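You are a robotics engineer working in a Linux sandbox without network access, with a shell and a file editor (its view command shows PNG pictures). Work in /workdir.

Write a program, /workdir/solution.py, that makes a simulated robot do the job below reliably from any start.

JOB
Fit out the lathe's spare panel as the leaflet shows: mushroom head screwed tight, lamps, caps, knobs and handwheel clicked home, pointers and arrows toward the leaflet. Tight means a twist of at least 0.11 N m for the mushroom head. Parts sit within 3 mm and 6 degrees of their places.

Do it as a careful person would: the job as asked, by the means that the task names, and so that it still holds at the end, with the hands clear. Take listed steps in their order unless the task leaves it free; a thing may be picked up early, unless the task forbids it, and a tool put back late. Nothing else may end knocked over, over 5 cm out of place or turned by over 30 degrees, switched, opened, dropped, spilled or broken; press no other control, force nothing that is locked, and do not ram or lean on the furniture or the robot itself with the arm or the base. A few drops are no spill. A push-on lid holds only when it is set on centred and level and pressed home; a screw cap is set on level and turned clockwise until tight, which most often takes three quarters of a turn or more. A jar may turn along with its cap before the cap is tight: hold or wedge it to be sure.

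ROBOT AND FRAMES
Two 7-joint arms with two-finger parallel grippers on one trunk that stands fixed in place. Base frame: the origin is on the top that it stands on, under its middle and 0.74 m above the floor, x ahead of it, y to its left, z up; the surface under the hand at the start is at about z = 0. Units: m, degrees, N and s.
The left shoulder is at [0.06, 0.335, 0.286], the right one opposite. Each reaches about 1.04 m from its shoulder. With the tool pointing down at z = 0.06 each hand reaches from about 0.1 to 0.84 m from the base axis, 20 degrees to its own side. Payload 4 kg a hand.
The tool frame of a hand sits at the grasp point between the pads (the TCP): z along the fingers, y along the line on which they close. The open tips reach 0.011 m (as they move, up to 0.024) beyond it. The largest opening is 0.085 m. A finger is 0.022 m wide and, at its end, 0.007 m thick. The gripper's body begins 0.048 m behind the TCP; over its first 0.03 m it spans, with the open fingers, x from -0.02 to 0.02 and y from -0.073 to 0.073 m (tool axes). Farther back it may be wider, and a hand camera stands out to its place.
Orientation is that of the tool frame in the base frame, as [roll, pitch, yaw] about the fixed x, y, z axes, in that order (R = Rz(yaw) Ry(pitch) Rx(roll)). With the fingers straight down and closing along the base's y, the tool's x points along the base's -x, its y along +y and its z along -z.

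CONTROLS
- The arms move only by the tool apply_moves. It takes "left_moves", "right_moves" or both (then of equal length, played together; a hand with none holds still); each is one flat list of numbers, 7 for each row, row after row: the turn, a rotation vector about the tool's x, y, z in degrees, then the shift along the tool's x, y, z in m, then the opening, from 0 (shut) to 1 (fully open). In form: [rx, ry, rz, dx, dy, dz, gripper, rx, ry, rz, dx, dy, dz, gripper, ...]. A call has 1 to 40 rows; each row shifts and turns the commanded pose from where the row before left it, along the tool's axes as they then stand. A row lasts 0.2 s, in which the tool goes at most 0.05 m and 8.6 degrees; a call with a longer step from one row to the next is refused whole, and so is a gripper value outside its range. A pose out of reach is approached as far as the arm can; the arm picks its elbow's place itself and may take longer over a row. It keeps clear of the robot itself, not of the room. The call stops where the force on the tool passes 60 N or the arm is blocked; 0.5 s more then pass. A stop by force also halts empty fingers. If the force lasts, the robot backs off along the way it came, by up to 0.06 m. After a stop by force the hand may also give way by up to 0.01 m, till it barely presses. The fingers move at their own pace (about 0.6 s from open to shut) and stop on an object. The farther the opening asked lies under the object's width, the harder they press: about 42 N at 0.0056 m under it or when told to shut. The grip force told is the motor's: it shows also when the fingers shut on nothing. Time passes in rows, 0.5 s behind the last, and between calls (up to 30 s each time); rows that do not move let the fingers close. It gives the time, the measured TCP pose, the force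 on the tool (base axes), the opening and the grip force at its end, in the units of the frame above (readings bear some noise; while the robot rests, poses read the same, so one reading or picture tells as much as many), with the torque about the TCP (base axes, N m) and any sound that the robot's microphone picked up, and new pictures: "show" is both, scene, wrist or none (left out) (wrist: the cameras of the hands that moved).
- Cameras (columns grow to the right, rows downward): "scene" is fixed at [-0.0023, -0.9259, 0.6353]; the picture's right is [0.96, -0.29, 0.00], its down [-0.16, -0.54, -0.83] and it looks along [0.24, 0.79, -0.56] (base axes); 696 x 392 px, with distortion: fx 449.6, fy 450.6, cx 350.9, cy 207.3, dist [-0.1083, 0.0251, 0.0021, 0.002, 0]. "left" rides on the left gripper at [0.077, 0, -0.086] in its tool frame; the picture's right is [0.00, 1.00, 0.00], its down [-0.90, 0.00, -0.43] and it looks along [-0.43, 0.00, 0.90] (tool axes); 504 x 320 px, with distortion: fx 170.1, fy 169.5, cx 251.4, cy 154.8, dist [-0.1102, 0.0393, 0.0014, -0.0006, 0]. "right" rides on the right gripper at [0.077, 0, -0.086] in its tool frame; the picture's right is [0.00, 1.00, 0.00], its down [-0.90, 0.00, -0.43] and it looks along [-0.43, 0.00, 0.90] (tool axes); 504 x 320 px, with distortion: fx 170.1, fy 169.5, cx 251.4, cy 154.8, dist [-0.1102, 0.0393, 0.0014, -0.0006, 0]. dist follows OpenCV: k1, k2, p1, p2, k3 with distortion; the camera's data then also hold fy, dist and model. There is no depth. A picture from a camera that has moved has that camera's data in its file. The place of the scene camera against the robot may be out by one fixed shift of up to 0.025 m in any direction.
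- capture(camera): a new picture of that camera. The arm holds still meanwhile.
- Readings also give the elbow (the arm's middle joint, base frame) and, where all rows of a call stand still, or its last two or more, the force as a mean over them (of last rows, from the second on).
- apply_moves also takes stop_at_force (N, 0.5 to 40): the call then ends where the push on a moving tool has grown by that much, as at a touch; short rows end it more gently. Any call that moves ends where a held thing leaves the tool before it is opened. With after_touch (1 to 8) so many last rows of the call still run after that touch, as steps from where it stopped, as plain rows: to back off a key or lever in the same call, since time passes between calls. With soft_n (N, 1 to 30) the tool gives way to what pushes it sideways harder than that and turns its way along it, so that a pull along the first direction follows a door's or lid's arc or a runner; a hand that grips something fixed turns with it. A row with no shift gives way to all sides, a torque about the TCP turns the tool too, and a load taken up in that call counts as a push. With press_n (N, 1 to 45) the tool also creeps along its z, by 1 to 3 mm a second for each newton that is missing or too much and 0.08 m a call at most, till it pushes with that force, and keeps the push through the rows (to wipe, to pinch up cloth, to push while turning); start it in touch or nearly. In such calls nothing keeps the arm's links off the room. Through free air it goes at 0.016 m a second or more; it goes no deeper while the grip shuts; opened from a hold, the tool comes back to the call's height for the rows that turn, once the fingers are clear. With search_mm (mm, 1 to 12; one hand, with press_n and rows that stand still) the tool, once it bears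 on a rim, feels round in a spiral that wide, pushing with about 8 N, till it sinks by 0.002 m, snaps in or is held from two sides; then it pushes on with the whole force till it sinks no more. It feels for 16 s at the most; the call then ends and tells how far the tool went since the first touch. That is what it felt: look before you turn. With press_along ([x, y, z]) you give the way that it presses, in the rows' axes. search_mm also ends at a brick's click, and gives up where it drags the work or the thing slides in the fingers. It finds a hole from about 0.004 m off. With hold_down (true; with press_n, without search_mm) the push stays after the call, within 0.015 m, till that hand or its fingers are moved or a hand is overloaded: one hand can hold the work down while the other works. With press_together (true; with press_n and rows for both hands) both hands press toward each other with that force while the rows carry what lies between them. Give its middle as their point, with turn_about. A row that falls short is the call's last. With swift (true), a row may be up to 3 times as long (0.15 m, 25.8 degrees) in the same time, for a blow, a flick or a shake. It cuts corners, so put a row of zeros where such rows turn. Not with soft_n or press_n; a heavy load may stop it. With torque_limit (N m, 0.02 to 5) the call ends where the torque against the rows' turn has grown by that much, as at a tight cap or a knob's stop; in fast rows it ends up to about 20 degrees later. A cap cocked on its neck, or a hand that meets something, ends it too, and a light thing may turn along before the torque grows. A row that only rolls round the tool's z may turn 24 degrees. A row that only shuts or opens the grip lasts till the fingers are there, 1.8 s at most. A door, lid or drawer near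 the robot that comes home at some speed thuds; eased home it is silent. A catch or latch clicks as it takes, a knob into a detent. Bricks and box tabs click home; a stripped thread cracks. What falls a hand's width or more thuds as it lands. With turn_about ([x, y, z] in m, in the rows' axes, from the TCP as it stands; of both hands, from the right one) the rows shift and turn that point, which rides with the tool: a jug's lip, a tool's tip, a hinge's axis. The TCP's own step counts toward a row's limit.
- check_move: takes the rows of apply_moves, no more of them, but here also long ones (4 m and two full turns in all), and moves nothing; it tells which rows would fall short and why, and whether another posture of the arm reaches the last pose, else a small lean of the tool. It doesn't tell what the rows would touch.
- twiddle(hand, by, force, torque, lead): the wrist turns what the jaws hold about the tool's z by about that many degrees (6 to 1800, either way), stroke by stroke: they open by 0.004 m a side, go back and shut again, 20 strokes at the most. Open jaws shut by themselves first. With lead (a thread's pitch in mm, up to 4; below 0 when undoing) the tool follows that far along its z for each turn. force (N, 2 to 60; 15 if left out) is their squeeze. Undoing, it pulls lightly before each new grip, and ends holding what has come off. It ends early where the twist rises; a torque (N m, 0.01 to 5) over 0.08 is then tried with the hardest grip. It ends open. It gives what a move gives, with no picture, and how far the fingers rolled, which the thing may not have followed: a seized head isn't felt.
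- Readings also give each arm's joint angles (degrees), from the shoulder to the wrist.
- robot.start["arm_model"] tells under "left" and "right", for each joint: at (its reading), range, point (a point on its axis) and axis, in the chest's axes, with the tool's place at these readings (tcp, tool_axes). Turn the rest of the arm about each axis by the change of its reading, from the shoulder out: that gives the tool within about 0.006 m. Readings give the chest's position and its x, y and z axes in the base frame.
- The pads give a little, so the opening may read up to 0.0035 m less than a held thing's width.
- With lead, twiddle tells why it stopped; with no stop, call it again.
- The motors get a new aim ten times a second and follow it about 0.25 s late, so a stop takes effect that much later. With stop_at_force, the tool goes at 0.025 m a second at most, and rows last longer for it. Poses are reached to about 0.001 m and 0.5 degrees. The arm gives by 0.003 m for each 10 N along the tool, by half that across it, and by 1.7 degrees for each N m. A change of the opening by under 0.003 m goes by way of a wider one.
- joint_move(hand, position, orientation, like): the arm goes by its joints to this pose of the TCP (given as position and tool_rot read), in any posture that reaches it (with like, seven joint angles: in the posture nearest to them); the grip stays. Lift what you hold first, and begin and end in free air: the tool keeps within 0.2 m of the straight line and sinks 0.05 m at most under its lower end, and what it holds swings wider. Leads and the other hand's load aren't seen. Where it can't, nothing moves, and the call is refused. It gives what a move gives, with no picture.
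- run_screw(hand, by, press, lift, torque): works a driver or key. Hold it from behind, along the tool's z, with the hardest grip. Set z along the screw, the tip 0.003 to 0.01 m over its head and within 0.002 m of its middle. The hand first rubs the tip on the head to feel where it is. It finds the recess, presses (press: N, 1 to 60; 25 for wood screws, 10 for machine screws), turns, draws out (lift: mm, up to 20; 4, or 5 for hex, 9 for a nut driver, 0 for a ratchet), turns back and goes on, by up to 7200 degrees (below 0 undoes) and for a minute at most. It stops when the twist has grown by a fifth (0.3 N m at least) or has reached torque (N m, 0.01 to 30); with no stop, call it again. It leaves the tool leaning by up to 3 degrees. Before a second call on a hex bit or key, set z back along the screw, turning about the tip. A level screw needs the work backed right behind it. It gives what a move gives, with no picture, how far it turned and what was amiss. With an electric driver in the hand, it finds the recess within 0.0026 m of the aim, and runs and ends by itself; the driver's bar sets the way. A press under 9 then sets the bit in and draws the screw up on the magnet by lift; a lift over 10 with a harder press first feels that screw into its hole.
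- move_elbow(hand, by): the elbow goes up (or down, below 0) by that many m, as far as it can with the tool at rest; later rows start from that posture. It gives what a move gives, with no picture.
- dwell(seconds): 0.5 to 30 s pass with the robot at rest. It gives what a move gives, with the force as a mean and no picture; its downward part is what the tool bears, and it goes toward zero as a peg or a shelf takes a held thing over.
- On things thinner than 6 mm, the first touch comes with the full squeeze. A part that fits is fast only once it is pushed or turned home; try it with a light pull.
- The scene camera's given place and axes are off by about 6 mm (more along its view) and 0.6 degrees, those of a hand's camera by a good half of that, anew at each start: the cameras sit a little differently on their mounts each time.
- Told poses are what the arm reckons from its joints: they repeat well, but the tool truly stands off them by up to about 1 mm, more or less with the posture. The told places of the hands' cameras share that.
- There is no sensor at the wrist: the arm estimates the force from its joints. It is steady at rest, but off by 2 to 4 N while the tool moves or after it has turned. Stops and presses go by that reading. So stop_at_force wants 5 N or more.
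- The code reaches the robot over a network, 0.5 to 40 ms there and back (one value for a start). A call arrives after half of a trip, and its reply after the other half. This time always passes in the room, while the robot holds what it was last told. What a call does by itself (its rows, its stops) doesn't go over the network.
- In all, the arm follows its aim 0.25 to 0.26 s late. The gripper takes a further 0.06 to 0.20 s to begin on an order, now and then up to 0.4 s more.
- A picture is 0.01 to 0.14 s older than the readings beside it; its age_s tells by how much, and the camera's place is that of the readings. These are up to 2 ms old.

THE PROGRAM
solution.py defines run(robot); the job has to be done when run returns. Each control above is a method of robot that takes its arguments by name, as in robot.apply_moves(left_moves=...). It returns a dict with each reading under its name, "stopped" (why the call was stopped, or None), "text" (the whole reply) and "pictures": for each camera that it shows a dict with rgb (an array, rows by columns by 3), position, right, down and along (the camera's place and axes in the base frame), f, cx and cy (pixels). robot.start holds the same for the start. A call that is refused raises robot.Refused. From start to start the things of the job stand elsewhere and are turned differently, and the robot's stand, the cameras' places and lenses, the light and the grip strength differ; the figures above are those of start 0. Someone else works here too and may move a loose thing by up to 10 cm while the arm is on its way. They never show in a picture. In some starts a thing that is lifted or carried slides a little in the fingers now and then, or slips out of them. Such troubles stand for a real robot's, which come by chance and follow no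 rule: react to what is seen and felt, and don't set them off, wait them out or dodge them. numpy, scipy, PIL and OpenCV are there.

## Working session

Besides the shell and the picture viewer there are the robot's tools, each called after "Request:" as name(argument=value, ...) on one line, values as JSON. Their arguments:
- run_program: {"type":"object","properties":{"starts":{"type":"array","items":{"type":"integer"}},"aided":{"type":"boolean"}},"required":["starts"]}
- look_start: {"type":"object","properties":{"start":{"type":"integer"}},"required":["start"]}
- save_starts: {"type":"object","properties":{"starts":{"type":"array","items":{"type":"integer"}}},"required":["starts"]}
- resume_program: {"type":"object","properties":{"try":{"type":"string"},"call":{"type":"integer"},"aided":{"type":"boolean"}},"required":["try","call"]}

Start 0 reads:
time: 0.0
left_position: [0.4274, 0.1697, 0.3216]
left_tool_rot: [180.0, 0.0, -180.0]
left_contact_force: [0.0, 0.0, 0.0]
left_moment: [0.0, 0.0, 0.0]
left_opening: 0.0852
left_grip_force: 0.0
left_joint angles: [-1.7, 15.7, -33.3, 88.3, 8.7, 78.6, 147.7]
left_elbow: [0.1702, 0.34, 0.6921]
right_position: [0.4233, -0.1796, 0.3498]
right_tool_rot: [180.0, -0.1, -179.9]
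right_contact_force: [0.0, 0.0, 0.0]
right_moment: [0.0, 0.0, 0.0]
right_opening: 0.0852
right_grip_force: 0.1
right_joint angles: [-12.5, 16.3, -46.7, 84.9, 11.8, 84.0, 145.7]
right_elbow: [0.1692, -0.3618, 0.691]
chest position: [-0.0, -0.0001, 0.2859]
chest axes: [[1.0, 0.0004, 0.0], [-0.0004, 1.0, 0.0], [0.0, 0.0, 1.0]]
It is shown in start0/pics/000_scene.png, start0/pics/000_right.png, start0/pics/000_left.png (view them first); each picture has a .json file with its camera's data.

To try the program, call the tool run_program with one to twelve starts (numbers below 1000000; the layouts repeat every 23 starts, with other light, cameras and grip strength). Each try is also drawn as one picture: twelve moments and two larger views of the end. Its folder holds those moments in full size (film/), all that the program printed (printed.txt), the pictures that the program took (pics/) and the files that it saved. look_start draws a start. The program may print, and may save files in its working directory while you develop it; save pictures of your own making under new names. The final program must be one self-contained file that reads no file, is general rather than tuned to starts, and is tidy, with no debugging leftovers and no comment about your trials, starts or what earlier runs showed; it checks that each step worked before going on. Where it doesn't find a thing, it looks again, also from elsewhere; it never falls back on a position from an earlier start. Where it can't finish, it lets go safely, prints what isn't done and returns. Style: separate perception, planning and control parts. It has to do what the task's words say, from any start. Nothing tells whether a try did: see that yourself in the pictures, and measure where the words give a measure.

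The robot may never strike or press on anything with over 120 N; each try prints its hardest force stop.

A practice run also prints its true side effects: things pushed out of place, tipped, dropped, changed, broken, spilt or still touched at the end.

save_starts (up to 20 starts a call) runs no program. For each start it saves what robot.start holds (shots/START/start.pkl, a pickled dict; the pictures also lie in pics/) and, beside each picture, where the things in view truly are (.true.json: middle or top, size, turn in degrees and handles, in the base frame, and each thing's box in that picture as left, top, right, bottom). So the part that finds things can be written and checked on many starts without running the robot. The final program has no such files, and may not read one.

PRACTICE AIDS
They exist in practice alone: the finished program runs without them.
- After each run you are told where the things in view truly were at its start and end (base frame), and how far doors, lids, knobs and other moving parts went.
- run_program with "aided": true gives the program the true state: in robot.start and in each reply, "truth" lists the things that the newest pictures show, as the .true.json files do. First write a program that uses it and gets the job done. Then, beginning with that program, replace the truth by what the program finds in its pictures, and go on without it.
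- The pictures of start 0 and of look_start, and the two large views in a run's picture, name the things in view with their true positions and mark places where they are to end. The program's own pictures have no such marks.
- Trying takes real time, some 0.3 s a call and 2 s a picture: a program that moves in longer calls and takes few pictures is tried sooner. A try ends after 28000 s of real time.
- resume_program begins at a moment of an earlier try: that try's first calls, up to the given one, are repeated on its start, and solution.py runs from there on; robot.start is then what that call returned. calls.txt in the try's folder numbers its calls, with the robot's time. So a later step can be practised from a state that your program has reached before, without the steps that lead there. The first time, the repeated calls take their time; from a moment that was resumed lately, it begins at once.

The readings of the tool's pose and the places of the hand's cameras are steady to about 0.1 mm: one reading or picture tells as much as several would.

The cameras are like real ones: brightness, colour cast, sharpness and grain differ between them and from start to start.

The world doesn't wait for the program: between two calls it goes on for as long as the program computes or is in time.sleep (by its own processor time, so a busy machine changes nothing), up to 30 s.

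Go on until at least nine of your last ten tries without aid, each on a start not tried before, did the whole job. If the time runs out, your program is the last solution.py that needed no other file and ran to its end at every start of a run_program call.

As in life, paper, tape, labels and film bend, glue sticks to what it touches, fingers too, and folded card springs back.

```bash
cd /workdir; ls -laR . | head -50; cat start0/pics/*.json; nproc; free -g; python3 -c "import cv2, scipy, numpy; print(cv2.__version__, scipy.__version__, numpy.__version__)"
```

```text
.:
total 16
drwxr-xr-x  4 agent agent 4096 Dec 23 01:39 .
drwxr-xr-x 22 root  root  4096 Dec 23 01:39 ..
drwxr-xr-x  2 agent agent 4096 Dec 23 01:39 pics
drwxr-xr-x  3 agent agent 4096 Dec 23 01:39 start0

./pics:
total 8
drwxr-xr-x 2 agent agent 4096 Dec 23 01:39 .
drwxr-xr-x 4 agent agent 4096 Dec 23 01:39 ..

./start0:
total 12
drwxr-xr-x 3 agent agent 4096 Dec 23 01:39 .
drwxr-xr-x 4 agent agent 4096 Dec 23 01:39 ..
drwxr-xr-x 2 agent agent 4096 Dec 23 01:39 pics

./start0/pics:
total 912
drwxr-xr-x 2 agent agent   4096 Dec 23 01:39 .
drwxr-xr-x 3 agent agent   4096 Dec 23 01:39 ..
-rw-r--r-- 1 agent agent    275 Jan  1  1970 000_left.json
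-rw-r--r-- 1 agent agent 252049 Jan  1  1970 000_left.png
-rw-r--r-- 1 agent agent    277 Jan  1  1970 000_right.json
-rw-r--r-- 1 agent agent 230392 Jan  1  1970 000_right.png
-rw-r--r-- 1 agent agent    276 Jan  1  1970 000_scene.json
-rw-r--r-- 1 agent agent 422815 Jan  1  1970 000_scene.png
{"position": [0.3506, 0.1696, 0.4072], "right": [0.0009, 1.0, -0.0006], "down": [0.9027, -0.0006, 0.4304], "along": [0.4304, -0.001, -0.9027], "f": 170.1, "cx": 251.4, "cy": 154.8, "fy": 169.5, "dist": [-0.1102, 0.0393, 0.0014, -0.0006, 0], "model": "radial", "age_s": 0.029}{"position": [0.3471, -0.1791, 0.4341], "right": [0.0005, 1.0, -0.0009], "down": [0.9037, -0.0001, 0.4282], "along": [0.4282, -0.0011, -0.9037], "f": 170.1, "cx": 251.4, "cy": 154.8, "fy": 169.5, "dist": [-0.1102, 0.0393, 0.0014, -0.0006, 0], "model": "radial", "age_s": 0.042}{"position": [-0.0023, -0.9259, 0.6353], "right": [0.9568, -0.2906, 0.0], "down": [-0.1626, -0.5355, -0.8287], "along": [0.2408, 0.793, -0.5596], "f": 449.6, "cx": 350.9, "cy": 207.3, "fy": 450.6, "dist": [-0.1083, 0.0251, 0.0021, 0.002, 0], "model": "radial", "age_s": 0.099}2
               total        used        free      shared  buff/cache   available
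Mem:               3           0           3           0           0           3
Swap:              0           0           0
4.12.0 1.16.1 2.3.5
```

View /workdir/start0/pics/000_scene.png

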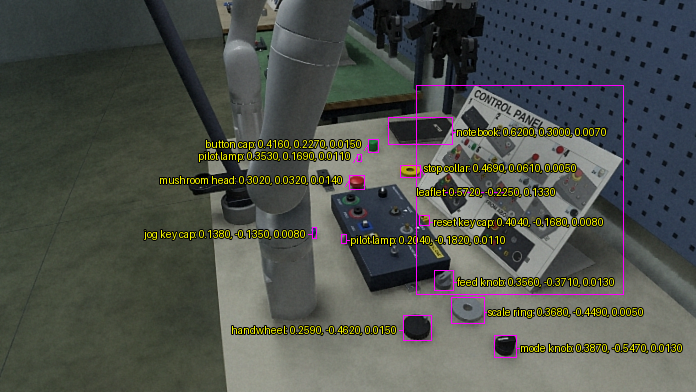

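View /workdir/start0/pics/000_right.png

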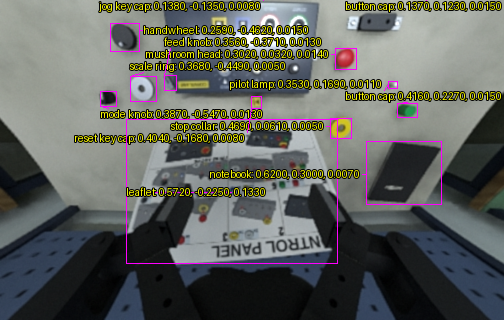

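View /workdir/start0/pics/000_left.png

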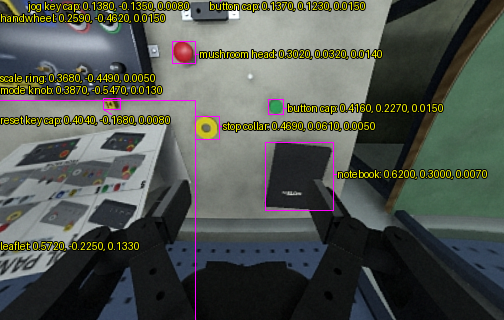

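Request:
save_starts(starts=[0,1,2,3,4,5,6,7,8,9,10,11])

```text
shots/0: start.pkl, pics/000_scene.true.json, pics/000_right.true.json, pics/000_left.true.json
shots/1: start.pkl, pics/000_scene.true.json, pics/000_right.true.json, pics/000_left.true.json
shots/2: start.pkl, pics/000_scene.true.json, pics/000_right.true.json, pics/000_left.true.json
shots/3: start.pkl, pics/000_scene.true.json, pics/000_right.true.json, pics/000_left.true.json
shots/4: start.pkl, pics/000_scene.true.json, pics/000_right.true.json, pics/000_left.true.json
shots/5: start.pkl, pics/000_scene.true.json, pics/000_right.true.json, pics/000_left.true.json
shots/6: start.pkl, pics/000_scene.true.json, pics/000_right.true.json, pics/000_left.true.json
shots/7: start.pkl, pics/000_scene.true.json, pics/000_right.true.json, pics/000_left.true.json
shots/8: start.pkl, pics/000_scene.true.json, pics/000_right.true.json, pics/000_left.true.json
shots/9: start.pkl, pics/000_scene.true.json, pics/000_right.true.json, pics/000_left.true.json
shots/10: start.pkl, pics/000_scene.true.json, pics/000_right.true.json, pics/000_left.true.json
shots/11: start.pkl, pics/000_scene.true.json, pics/000_right.true.json, pics/000_left.true.json
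```

Request:
look_start(start=1)

```text
time: 0.0
left_position: [0.41, 0.4648, 0.2864]
left_tool_rot: [179.9, 0.1, -180.0]
left_contact_force: [0.0, 0.0, 0.0]
left_moment: [0.0, 0.0, 0.0]
left_opening: 0.0853
left_grip_force: 0.2
left_joint angles: [28.3, 16.1, 63.8, 100.1, -15.1, 73.1, -140.9]
left_elbow: [0.1719, 0.2801, 0.6879]
right_position: [0.3731, -0.0496, 0.2891]
right_tool_rot: [180.0, 0.1, -180.0]
right_contact_force: [0.0, 0.0, 0.0]
right_moment: [0.0, 0.0, 0.0]
right_opening: 0.0853
right_grip_force: 0.1
right_joint angles: [35.2, 16.8, -8.8, 90.1, 2.7, 73.2, 135.7]
right_elbow: [0.1619, -0.2649, 0.689]
chest position: [-0.0001, -0.0, 0.2858]
chest axes: [[1.0, 0.0, 0.0], [0.0, 1.0, 0.0], [0.0, 0.0, 1.0]]
pictures: runs/002_start1/pics/000_scene.png, runs/002_start1/pics/000_right.png, runs/002_start1/pics/000_left.png
```

```bash
cd /workdir; ls -R shots/0 runs; python3 -c "
import json
for c in ['scene','right']:
    d=json.load(open(f'shots/0/pics/000_{c}.true.json'))
    print(type(d))
    for t in (d if isinstance(d,list) else d.items()): print(t)
import pickle
s=pickle.load(open('shots/0/start.pkl','rb'))
for k,v in s.items():
    if k!='pictures': print(k, v)
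print({k:(v if k!='rgb' else v.shape) for k,v in s['pictures']['left'].items()})
"
```

```text
runs:
002_start1

runs/002_start1:
pics

runs/002_start1/pics:
000_left.json
000_left.png
000_right.json
000_right.png
000_scene.json
000_scene.png

shots/0:
pics
start.pkl

shots/0/pics:
000_left.json
000_left.png
000_left.true.json
000_right.json
000_right.png
000_right.true.json
000_scene.json
000_scene.png
000_scene.true.json
<class 'dict'>
('time_s', 0.0)
('things', [{'name': 'stop collar', 'centre': [0.469, 0.061, 0.005], 'size': [0.056, 0.056, 0.01], 'yaw': -146.0, 'tilt': 0, 'foot_top_z': [0.0, 0.01], 'box': [400, 165, 420, 177]}, {'name': 'scale ring', 'centre': [0.368, -0.449, 0.005], 'size': [0.058, 0.058, 0.01], 'yaw': 178.0, 'tilt': 0, 'foot_top_z': [0.0, 0.01], 'box': [451, 297, 484, 323]}, {'name': 'mushroom head', 'centre': [0.302, 0.032, 0.014], 'size': [0.04, 0.04, 0.028], 'yaw': 161.0, 'tilt': 0, 'foot_top_z': [0.0, 0.028], 'box': [349, 175, 364, 189]}, {'name': 'pilot lamp', 'centre': [0.353, 0.169, 0.011], 'size': [0.012, 0.012, 0.022], 'yaw': -171.0, 'tilt': 0, 'foot_top_z': [0.0, 0.022], 'box': [357, 154, 361, 161]}, {'name': 'button cap', 'centre': [0.416, 0.227, 0.015], 'size': [0.03, 0.03, 0.029], 'yaw': -103.0, 'tilt': 0, 'foot_top_z': [0.0, 0.029], 'box': [368, 139, 378, 152]}, {'name': 'pilot lamp', 'centre': [0.204, -0.182, 0.011], 'size': [0.012, 0.012, 0.022], 'yaw': -9.0, 'tilt': 0, 'foot_top_z': [0.0, 0.022], 'box': [341, 234, 346, 243]}, {'name': 'button cap', 'centre': [0.137, 0.123, 0.015], 'size': [0.03, 0.03, 0.029], 'yaw': 76.0, 'tilt': 0, 'foot_top_z': [0.0, 0.029]}, {'name': 'mode knob', 'centre': [0.387, -0.547, 0.013], 'size': [0.034, 0.034, 0.026], 'yaw': 79.0, 'tilt': 0, 'foot_top_z': [0.0, 0.026], 'box': [494, 335, 516, 357]}, {'name':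 'feed knob', 'centre': [0.356, -0.371, 0.013], 'size': [0.034, 0.034, 0.026], 'yaw': 116.0, 'tilt': 0, 'foot_top_z': [0.0, 0.026], 'box': [434, 270, 453, 290]}, {'name': 'jog key cap', 'centre': [0.138, -0.135, 0.008], 'size': [0.022, 0.022, 0.015], 'yaw': -32.0, 'tilt': 0, 'foot_top_z': [0.0, 0.015], 'box': [312, 227, 316, 238]}, {'name': 'reset key cap', 'centre': [0.404, -0.168, 0.008], 'size': [0.022, 0.022, 0.015], 'yaw': -173.0, 'tilt': 0, 'foot_top_z': [0.0, 0.015], 'box': [419, 215, 429, 225]}, {'name': 'handwheel', 'centre': [0.259, -0.462, 0.015], 'size': [0.048, 0.048, 0.03], 'yaw': 5.0, 'tilt': 0, 'foot_top_z': [0.0, 0.03], 'box': [403, 315, 431, 340]}, {'name': 'leaflet', 'centre': [0.572, -0.225, 0.133], 'size': [0.42, 0.193, 0.265], 'yaw': -81.0, 'tilt': 0, 'foot_top_z': [0.0, 0.265], 'box': [416, 85, 623, 294]}, {'name': 'notebook', 'centre': [0.62, 0.3, 0.007], 'size': [0.155, 0.21, 0.013], 'yaw': -96.0, 'tilt': 0, 'foot_top_z': [0.0, 0.013], 'box': [388, 117, 452, 144]}])
<class 'dict'>
('time_s', 0.0)
('things', [{'name': 'stop collar', 'centre': [0.469, 0.061, 0.005], 'size': [0.056, 0.056, 0.01], 'yaw': -146.0, 'tilt': 0, 'foot_top_z': [0.0, 0.01], 'box': [330, 118, 351, 138]}, {'name': 'scale ring', 'centre': [0.368, -0.449, 0.005], 'size': [0.058, 0.058, 0.01], 'yaw': 178.0, 'tilt': 0, 'foot_top_z': [0.0, 0.01], 'box': [130, 76, 156, 101]}, {'name': 'mushroom head', 'centre': [0.302, 0.032, 0.014], 'size': [0.04, 0.04, 0.028], 'yaw': 161.0, 'tilt': 0, 'foot_top_z': [0.0, 0.028], 'box': [335, 48, 356, 69]}, {'name': 'pilot lamp', 'centre': [0.353, 0.169, 0.011], 'size': [0.012, 0.012, 0.022], 'yaw': -171.0, 'tilt': 0, 'foot_top_z': [0.0, 0.022], 'box': [388, 81, 397, 88]}, {'name': 'button cap', 'centre': [0.416, 0.227, 0.015], 'size': [0.03, 0.03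, 0.029], 'yaw': -103.0, 'tilt': 0, 'foot_top_z': [0.0, 0.029], 'box': [397, 103, 417, 117]}, {'name': 'pilot lamp', 'centre': [0.204, -0.182, 0.011], 'size': [0.012, 0.012, 0.022], 'yaw': -9.0, 'tilt': 0, 'foot_top_z': [0.0, 0.022]}, {'name': 'button cap', 'centre': [0.137, 0.123, 0.015], 'size': [0.03, 0.03, 0.029], 'yaw': 76.0, 'tilt': 0, 'foot_top_z': [0.0, 0.029], 'box': [401, -86, 451, -29]}, {'name': 'mode knob', 'centre': [0.387, -0.547, 0.013], 'size': [0.034, 0.034, 0.026], 'yaw': 79.0, 'tilt': 0, 'foot_top_z': [0.0, 0.026], 'box': [100, 91, 116, 106]}, {'name': 'feed knob', 'centre': [0.356, -0.371, 0.013], 'size': [0.034, 0.034, 0.026], 'yaw': 116.0, 'tilt': 0, 'foot_top_z': [0.0, 0.026], 'box': [164, 75, 176, 90]}, {'name': 'jog key cap', 'centre': [0.138, -0.135, 0.008], 'size': [0.022, 0.022, 0.015], 'yaw': -32.0, 'tilt': 0, 'foot_top_z': [0.0, 0.015], 'box': [267, -53, 283, -25]}, {'name': 'reset key cap', 'centre': [0.404, -0.168, 0.008], 'size': [0.022, 0.022, 0.015], 'yaw': -173.0, 'tilt': 0, 'foot_top_z': [0.0, 0.015], 'box': [251, 96, 261, 108]}, {'name': 'handwheel', 'centre': [0.259, -0.462, 0.015], 'size': [0.048, 0.048, 0.03], 'yaw': 5.0, 'tilt': 0, 'foot_top_z': [0.0, 0.03], 'box': [110, 23, 139, 51]}, {'name': 'leaflet', 'centre': [0.572, -0.225, 0.133], 'size': [0.42, 0.193, 0.265], 'yaw': -81.0, 'tilt': 0, 'foot_top_z': [0.0, 0.265], 'box': [126, 119, 337, 263]}, {'name': 'notebook', 'centre': [0.62, 0.3, 0.007], 'size': [0.155, 0.21, 0.013], 'yaw': -96.0, 'tilt': 0, 'foot_top_z': [0.0, 0.013], 'box': [366, 141, 441, 204]}])
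stopped None
text time: 0.0
left_position: [0.4274, 0.1697, 0.3216]
left_tool_rot: [180.0, 0.0, -180.0]
left_contact_force: [0.0, 0.0, 0.0]
left_moment: [0.0, 0.0, 0.0]
left_opening: 0.0852
left_grip_force: 0.0
left_joint angles: [-1.7, 15.7, -33.3, 88.3, 8.7, 78.6, 147.7]
left_elbow: [0.1702, 0.34, 0.6921]
right_position: [0.4233, -0.1796, 0.3498]
right_tool_rot: [180.0, -0.1, -179.9]
right_contact_force: [0.0, 0.0, 0.0]
right_moment: [0.0, 0.0, 0.0]
right_opening: 0.0852
right_grip_force: 0.1
right_joint angles: [-12.5, 16.3, -46.7, 84.9, 11.8, 84.0, 145.7]
right_elbow: [0.1692, -0.3618, 0.691]
chest position: [-0.0, -0.0001, 0.2859]
chest axes: [[1.0, 0.0004, 0.0], [-0.0004, 1.0, 0.0], [0.0, 0.0, 1.0]]
time 0.0
left_position [0.4274, 0.1697, 0.3216]
left_tool_rot [180.0, 0.0, -180.0]
left_contact_force [0.0, 0.0, 0.0]
left_moment [0.0, 0.0, 0.0]
left_opening 0.0852
left_grip_force 0.0
left_joint angles [-1.7, 15.7, -33.3, 88.3, 8.7, 78.6, 147.7]
left_elbow [0.1702, 0.34, 0.6921]
right_position [0.4233, -0.1796, 0.3498]
right_tool_rot [180.0, -0.1, -179.9]
right_contact_force [0.0, 0.0, 0.0]
right_moment [0.0, 0.0, 0.0]
right_opening 0.0852
right_grip_force 0.1
right_joint angles [-12.5, 16.3, -46.7, 84.9, 11.8, 84.0, 145.7]
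right_elbow [0.1692, -0.3618, 0.691]
chest position [-0.0, -0.0001, 0.2859]
chest axes [[1.0, 0.0004, 0.0], [-0.0004, 1.0, 0.0], [0.0, 0.0, 1.0]]
arm_model {'left': {'at': [-1.74, 15.67, -33.26, 88.27, 8.71, 78.63, 147.73], 'range': [[-175.0, 175.0], [-126.0, 126.0], [-175.0, 175.0], [2.0, 145.0], [-175.0, 175.0], [-117.0, 117.0], [-175.0, 175.0]], 'point': [[0.06, 0.33, -0.1283], [0.0598, 0.3354, 0.0], [0.1165, 0.3435, 0.2026], [0.1701, 0.3398, 0.4061], [0.3397, 0.2253, 0.366], [0.4274, 0.1697, 0.3452], [0.4274, 0.1696, 0.1777]], 'axis': [[0.0, 0.0, -1.0], [-0.0303, 0.9995, 0.0], [0.27, 0.0082, 0.9628], [0.5024, 0.8518, -0.1482], [0.8291, -0.5232, -0.1968], [0.5337, 0.8456, 0.0003], [0.0005, 0.0001, -1.0]], 'slides': [False, False, False, False, False, False, False], 'tcp': [0.4275, 0.1696, 0.0357], 'tool_axes': [[-1.0, -0.0003, -0.0005], [-0.0003, 1.0, 0.0001], [0.0005, 0.0001, -1.0]]}, 'right': {'at': [-12.49, 16.29, -46.73, 84.87, 11.79, 84.02, 145.73], 'range': [[-175.0, 175.0], [-126.0, 126.0], [-175.0, 175.0], [2.0, 145.0], [-175.0, 175.0], [-117.0, 117.0], [-175.0, 175.0]], 'point': [[0.06, -0.33, -0.1283], [0.0588, -0.3352, 0.0], [0.1151, -0.3542, 0.202], [0.1693, -0.3618, 0.4052], [0.337, -0.2396, 0.3845], [0.4239, -0.1801, 0.3733], [0.4235, -0.1799, 0.2059]], 'axis': [[0.0, 0.0, 1.0], [0.2163, 0.9763, 0.0], [-0.2738, 0.0607, -0.9599], [-0.5341, 0.8204, 0.2042], [-0.8212, -0.5608, 0.1056], [-0.5639, 0.8258, 0.001], [0.0018, 0.0, 1.0]], 'slides': [False, False, False, False, False, False, False], 'tcp': [0.4232, -0.1799, 0.0638], 'tool_axes': [[-1.0, -0.0009, 0.0018], [-0.0009, 1.0, 0.0], [-0.0018, 0.0, -1.0]]}}
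{'position': array([0.3506, 0.1696, 0.4072]), 'right': array([ 9.e-04,  1.e+00, -6.e-04]), 'down': array([ 9.027e-01, -6.000e-04,  4.304e-01]), 'along': array([ 0.4304, -0.001 , -0.9027]), 'f': 170.1, 'cx': 251.4, 'cy': 154.8, 'fy': 169.5, 'dist': array([-0.1102,  0.0393,  0.0014, -0.0006,  0.    ]), 'model': 'radial', 'age_s': 0.029, 'rgb': (320, 504, 3)}
```

View /workdir/runs/002_start1/pics/000_scene.png

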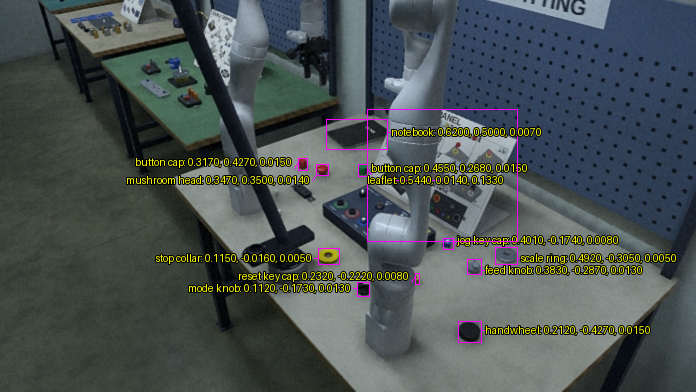

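```bash
cd /workdir; mkdir -p v; python3 -c "
import cv2,numpy as np
ims=[cv2.imread(f'shots/{i}/pics/000_scene.png') for i in range(12)]
cv2.imwrite('v/a.png',np.vstack([np.hstack(ims[i*2:i*2+2]) for i in range(3)]))
cv2.imwrite('v/b.png',np.vstack([np.hstack(ims[6+i*2:6+i*2+2]) for i in range(3)]))
im=ims[0][70:380,290:640]
cv2.imwrite('v/c.png',cv2.resize(im,None,fx=4,fy=4,interpolation=cv2.INTER_CUBIC))
"
```

```text
(no output)
```

View /workdir/v/a.png

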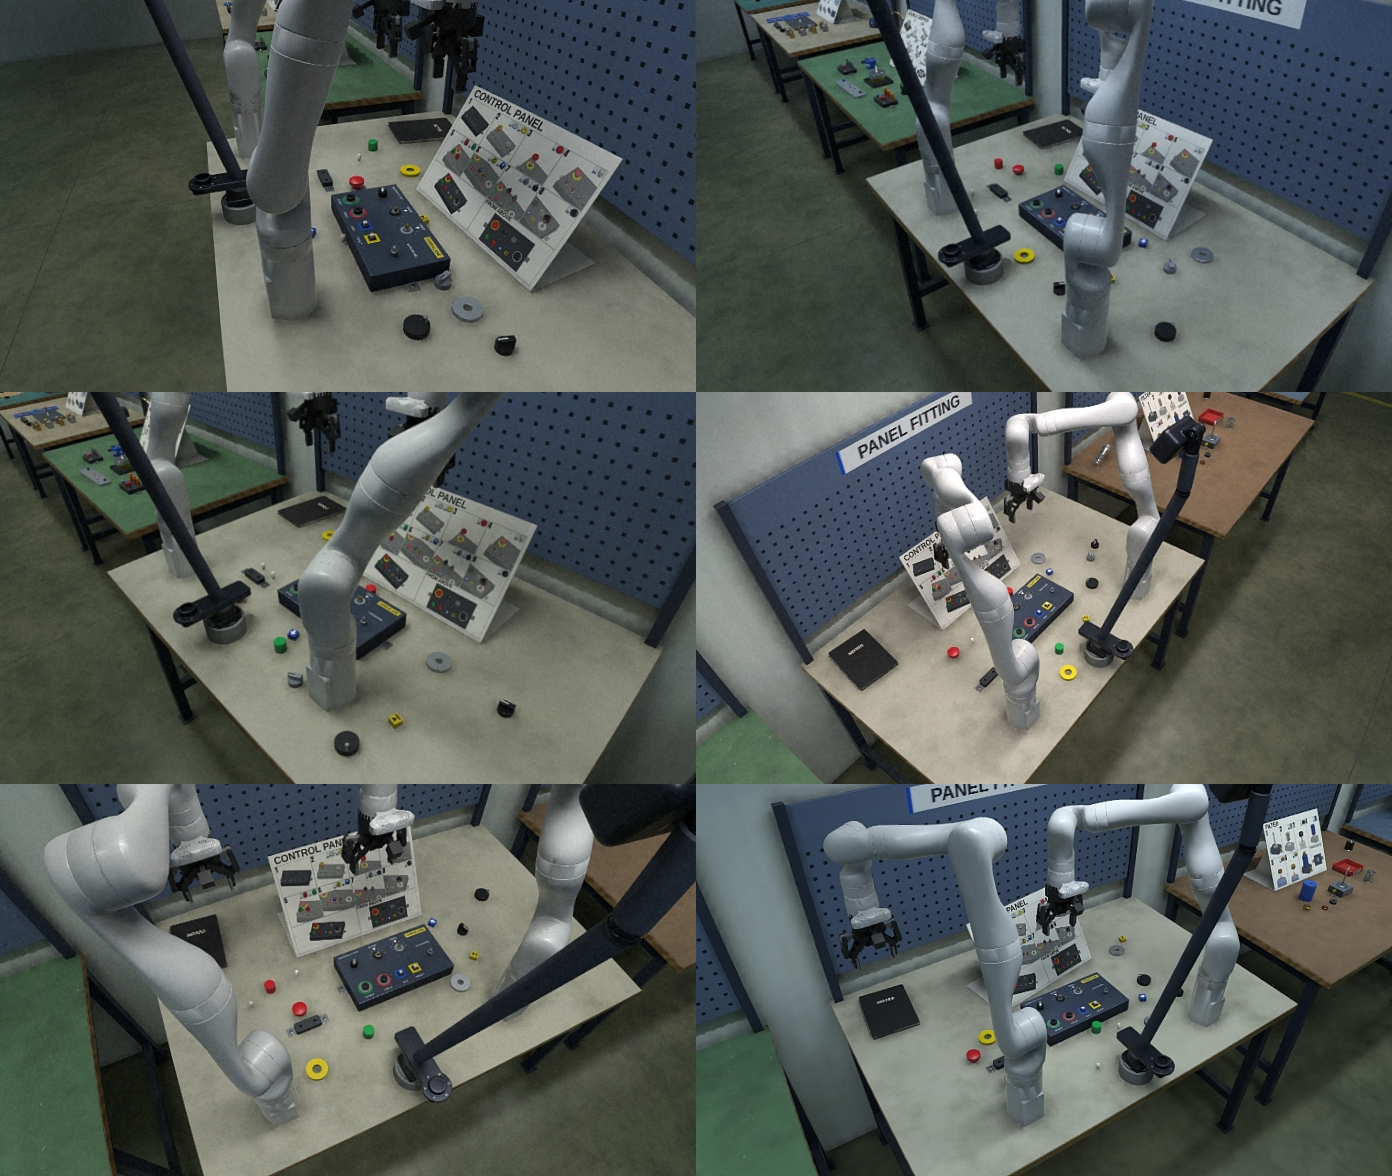

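View /workdir/v/c.png

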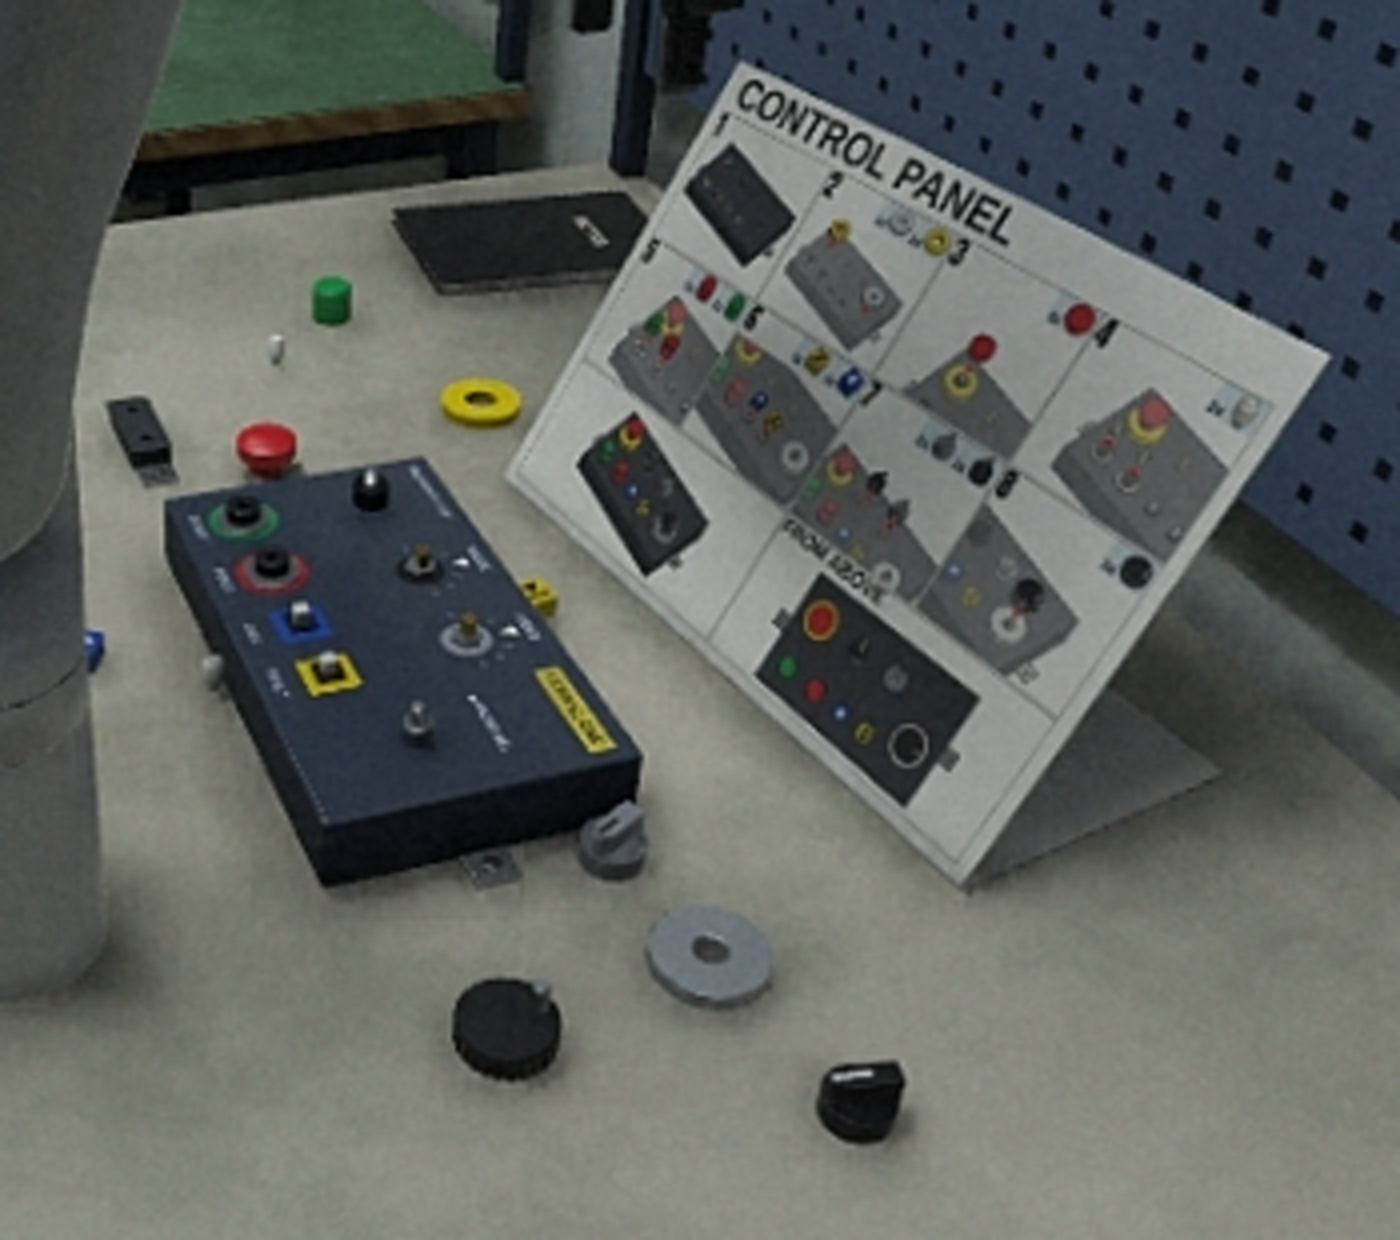

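Request:
save_starts(starts=[12,13,14,15,16,17,18,19,20,21,22,23,24,46])

```text
shots/12: start.pkl, pics/000_scene.true.json, pics/000_right.true.json, pics/000_left.true.json
shots/13: start.pkl, pics/000_scene.true.json, pics/000_right.true.json, pics/000_left.true.json
shots/14: start.pkl, pics/000_scene.true.json, pics/000_right.true.json, pics/000_left.true.json
shots/15: start.pkl, pics/000_scene.true.json, pics/000_right.true.json, pics/000_left.true.json
shots/16: start.pkl, pics/000_scene.true.json, pics/000_right.true.json, pics/000_left.true.json
shots/17: start.pkl, pics/000_scene.true.json, pics/000_right.true.json, pics/000_left.true.json
shots/18: start.pkl, pics/000_scene.true.json, pics/000_right.true.json, pics/000_left.true.json
shots/19: start.pkl, pics/000_scene.true.json, pics/000_right.true.json, pics/000_left.true.json
shots/20: start.pkl, pics/000_scene.true.json, pics/000_right.true.json, pics/000_left.true.json
shots/21: start.pkl, pics/000_scene.true.json, pics/000_right.true.json, pics/000_left.true.json
shots/22: start.pkl, pics/000_scene.true.json, pics/000_right.true.json, pics/000_left.true.json
shots/23: start.pkl, pics/000_scene.true.json, pics/000_right.true.json, pics/000_left.true.json
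shots/24: start.pkl, pics/000_scene.true.json, pics/000_right.true.json, pics/000_left.true.json
shots/46: start.pkl, pics/000_scene.true.json, pics/000_right.true.json, pics/000_left.true.json
```

```bash
cd /workdir; cat > tools_truth.py <<'E'
import json,pickle,numpy as np
def truth(i):
    seen=[]
    for c in ['scene','right','left']:
        for t in json.load(open(f'/workdir/shots/{i}/pics/000_{c}.true.json'))['things']:
            if not any(t['name']==s['name'] and t.get('centre')==s.get('centre') for s in seen): seen.append(t)
    return seen
E
python3 -c "
from tools_truth import *
import cv2
tiles=[]
names=set()
for i in list(range(25))+[46]:
    T=truth(i); s=pickle.load(open(f'shots/{i}/start.pkl','rb'))
    L=[t for t in T if t['name']=='leaflet']
    print(i,len(T),L[0]['centre'],L[0]['yaw'],np.round(s['pictures']['scene']['position'],2),s['left_position'],s['right_position'],s['chest position'], s['arm_model']['left']['point'][1])
    for t in T: names.add((t['name'],tuple(t['size']),t['tilt'],tuple(sorted(t.keys()))))
    im=np.full((260,440,3),255,np.uint8)
    P=lambda x,y:(int(220-y*300),int(240-x*300))
    for y in (.335,-.335): cv2.circle(im,P(.06,y),14,(128,128,128),-1)
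    for t in T:
        x,y,_=t['centre']
        if t['name'] in('leaflet','notebook'):
            b=cv2.boxPoints(((x,y),t['size'][:2],t['yaw'])); cv2.polylines(im,[np.array([P(*p) for p in b])],True,(0,0,0))
        else:
            cv2.circle(im,P(x,y),int(t['size'][0]*150),(0,0,255),1); cv2.putText(im,''.join(w[0] for w in t['name'].split()),P(x,y-.02),0,.4,(0,0,0))
    cv2.putText(im,str(i),(5,20),0,.6,(255,0,0)); cv2.rectangle(im,(0,0),(439,259),(0,0,0))
    tiles.append(im)
for n in sorted(names): print(n)
cv2.imwrite('v/a.png',np.vstack([np.hstack(tiles[i*4:i*4+4]) for i in range(6)]))
"
```

```text
0 14 [0.572, -0.225, 0.133] -81.0 [-0.   -0.93  0.64] [0.4274, 0.1697, 0.3216] [0.4233, -0.1796, 0.3498] [-0.0, -0.0001, 0.2859] [0.0598, 0.3354, 0.0]
1 14 [0.544, 0.014, 0.133] -86.0 [-0.44 -0.88  0.88] [0.41, 0.4648, 0.2864] [0.3731, -0.0496, 0.2891] [-0.0001, -0.0, 0.2858] [0.0625, 0.3347, 0.0]
2 14 [0.504, -0.257, 0.133] -90.0 [-0.34 -0.79  0.73] [0.4403, 0.1335, 0.327] [0.3753, -0.2659, 0.3705] [0.0, -0.0, 0.2858] [0.0605, 0.3353, 0.0]
3 12 [0.585, 0.031, 0.133] -91.0 [-0.47  0.91  1.37] [0.4235, 0.1773, 0.3413] [0.4373, -0.1415, 0.3037] [-0.0001, -0.0002, 0.2857] [0.0594, 0.3353, 0.0]
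4 12 [0.541, -0.075, 0.133] -91.0 [-0.25  0.29  0.98] [0.4514, 0.3025, 0.3482] [0.3719, -0.0553, 0.3502] [-0.0001, -0.0001, 0.2859] [0.0572, 0.3346, 0.0]
5 14 [0.545, 0.008, 0.133] -79.0 [-0.64  0.73  1.09] [0.4335, 0.5325, 0.3394] [0.3761, 0.0108, 0.28] [-0.0, -0.0, 0.2859] [0.0596, 0.3354, 0.0]
6 14 [0.581, -0.093, 0.133] -83.0 [-0.53  0.61  0.95] [0.4364, 0.1456, 0.3018] [0.4212, -0.1848, 0.3665] [0.0001, 0.0, 0.2858] [0.0608, 0.3353, 0.0]
7 14 [0.547, -0.183, 0.133] -90.0 [-0.39  0.93  1.26] [0.4288, 0.1668, 0.3346] [0.4103, -0.2086, 0.3386] [0.0001, 0.0001, 0.2859] [0.0599, 0.3354, 0.0]
8 13 [0.557, -0.007, 0.133] -87.0 [-0.71  1.04  1.07] [0.3843, 0.2526, 0.3743] [0.3748, -0.0333, 0.3284] [-0.0002, -0.0001, 0.286] [0.0579, 0.3349, 0.0]
9 14 [0.51, -0.047, 0.133] -88.0 [-0.35 -0.67  1.1 ] [0.3958, 0.4862, 0.2874] [0.3734, 0.0463, 0.2449] [0.0, 0.0001, 0.2857] [0.0616, 0.3351, 0.0]
10 14 [0.583, -0.06, 0.133] -84.0 [-0.41  0.47  0.71] [0.4052, 0.2172, 0.2806] [0.4153, -0.198, 0.3312] [0.0, -0.0, 0.2856] [0.059, 0.3353, 0.0]
11 14 [0.568, -0.056, 0.133] -93.0 [-0.58 -1.01  1.34] [0.4283, 0.4871, 0.3489] [0.3758, -0.0156, 0.2999] [0.0001, -0.0001, 0.2858] [0.0609, 0.3353, 0.0]
12 14 [0.544, 0.103, 0.133] -82.0 [-0.82  0.92  1.18] [0.5088, 0.3666, 0.3269] [0.376, -0.0002, 0.3034] [-0.0, 0.0001, 0.2857] [0.0626, 0.3347, 0.0]
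13 12 [0.557, -0.264, 0.133] -88.0 [-0.03  0.27  0.95] [0.4597, -0.0101, 0.3749] [0.49, -0.4815, 0.3155] [0.0001, -0.0001, 0.2858] [0.0631, 0.3344, 0.0]
14 12 [0.488, -0.048, 0.133] -85.0 [-0.59 -1.78  1.37] [0.4536, 0.0743, 0.3432] [0.4608, -0.4253, 0.2763] [-0.0002, -0.0002, 0.2858] [0.0617, 0.3351, 0.0]
15 13 [0.577, -0.046, 0.133] -84.0 [-0.03  0.42  0.91] [0.339, 0.3107, 0.3708] [0.4577, -0.0511, 0.3643] [-0.0001, 0.0, 0.286] [0.0654, 0.3295, 0.0]
16 13 [0.565, -0.285, 0.133] 167.0 [1.21 0.08 0.8 ] [0.4047, 0.2185, 0.3669] [0.4472, -0.1067, 0.2989] [-0.0, -0.0, 0.2858] [0.0566, 0.3342, 0.0]
17 14 [0.57, 0.077, 0.133] -82.0 [-0.21  0.55  0.83] [0.4282, 0.335, 0.3419] [0.4547, -0.068, 0.3635] [-0.0002, 0.0001, 0.2859] [0.0556, 0.3331, 0.0]
18 14 [0.476, -0.003, 0.133] -94.0 [-0.34  0.83  0.97] [0.4252, 0.4234, 0.3748] [0.4575, -0.054, 0.2733] [0.0, -0.0001, 0.2859] [0.0628, 0.3346, 0.0]
19 14 [0.555, -0.132, 0.133] -104.0 [-0.75 -0.8   0.91] [0.4144, 0.1993, 0.2858] [0.4234, -0.1798, 0.2655] [-0.0001, 0.0, 0.2858] [0.0599, 0.3354, 0.0]
20 14 [0.538, -0.087, 0.133] -79.0 [-0.39  0.23  0.76] [0.4355, 0.1485, 0.2943] [0.4634, -0.2845, 0.3194] [-0.0001, -0.0001, 0.2858] [0.06, 0.3354, 0.0]
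21 14 [0.58, -0.153, 0.133] -97.0 [0.02 0.12 1.06] [0.4805, 0.2541, 0.348] [0.4336, -0.1544, 0.3522] [0.0001, 0.0001, 0.2857] [0.0575, 0.3348, 0.0]
22 14 [0.484, -0.094, 0.133] -84.0 [-0.37  0.53  0.78] [0.3679, 0.2775, 0.3547] [0.4439, -0.1196, 0.3094] [-0.0, 0.0001, 0.2858] [0.0647, 0.3274, 0.0]
23 14 [0.572, -0.226, 0.133] -81.0 [-0.01 -0.9   0.67] [0.4364, 0.1433, 0.3195] [0.4233, -0.1792, 0.3293] [-0.0001, 0.0002, 0.2858] [0.0605, 0.3354, 0.0]
24 14 [0.544, 0.014, 0.133] -86.0 [-0.45  0.87  0.93] [0.4399, 0.4477, 0.3674] [0.3757, -0.0208, 0.3585] [-0.0001, 0.0001, 0.2858] [0.0616, 0.3351, 0.0]
46 14 [0.572, -0.226, 0.133] -81.0 [-0.18  0.22  0.93] [0.4958, 0.2227, 0.2687] [0.4165, -0.1952, 0.3331] [0.0, -0.0001, 0.2856] [0.0582, 0.335, 0.0]
('button cap', (0.03, 0.03, 0.029), 0, ('box', 'centre', 'foot_top_z', 'name', 'size', 'tilt', 'yaw'))
('button cap', (0.03, 0.03, 0.029), 0, ('centre', 'foot_top_z', 'name', 'size', 'tilt', 'yaw'))
('feed knob', (0.034, 0.034, 0.026), 0, ('box', 'centre', 'foot_top_z', 'name', 'size', 'tilt', 'yaw'))
('feed knob', (0.034, 0.034, 0.026), 0, ('centre', 'foot_top_z', 'name', 'size', 'tilt', 'yaw'))
('handwheel', (0.048, 0.048, 0.03), 0, ('box', 'centre', 'foot_top_z', 'name', 'size', 'tilt', 'yaw'))
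('handwheel', (0.048, 0.048, 0.03), 0, ('centre', 'foot_top_z', 'name', 'size', 'tilt', 'yaw'))
('jog key cap', (0.022, 0.022, 0.015), 0, ('box', 'centre', 'foot_top_z', 'name', 'size', 'tilt', 'yaw'))
('jog key cap', (0.022, 0.022, 0.015), 0, ('centre', 'foot_top_z', 'name', 'size', 'tilt', 'yaw'))
('leaflet', (0.42, 0.193, 0.265), 0, ('box', 'centre', 'foot_top_z', 'name', 'size', 'tilt', 'yaw'))
('mode knob', (0.034, 0.034, 0.026), 0, ('box', 'centre', 'foot_top_z', 'name', 'size', 'tilt', 'yaw'))
('mode knob', (0.034, 0.034, 0.026), 0, ('centre', 'foot_top_z', 'name', 'size', 'tilt', 'yaw'))
('mushroom head', (0.04, 0.04, 0.028), 0, ('box', 'centre', 'foot_top_z', 'name', 'size', 'tilt', 'yaw'))
('mushroom head', (0.04, 0.04, 0.028), 0, ('centre', 'foot_top_z', 'name', 'size', 'tilt', 'yaw'))
('notebook', (0.155, 0.21, 0.013), 0, ('box', 'centre', 'foot_top_z', 'name', 'size', 'tilt', 'yaw'))
('pilot lamp', (0.012, 0.012, 0.022), 0, ('box', 'centre', 'foot_top_z', 'name', 'size', 'tilt', 'yaw'))
('pilot lamp', (0.012, 0.012, 0.022), 0, ('centre', 'foot_top_z', 'name', 'size', 'tilt', 'yaw'))
('reset key cap', (0.022, 0.022, 0.015), 0, ('box', 'centre', 'foot_top_z', 'name', 'size', 'tilt', 'yaw'))
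('reset key cap', (0.022, 0.022, 0.015), 0, ('centre', 'foot_top_z', 'name', 'size', 'tilt', 'yaw'))
('scale ring', (0.058, 0.058, 0.01), 0, ('box', 'centre', 'foot_top_z', 'name', 'size', 'tilt', 'yaw'))
('stop collar', (0.056, 0.056, 0.01), 0, ('box', 'centre', 'foot_top_z', 'name', 'size', 'tilt', 'yaw'))
```

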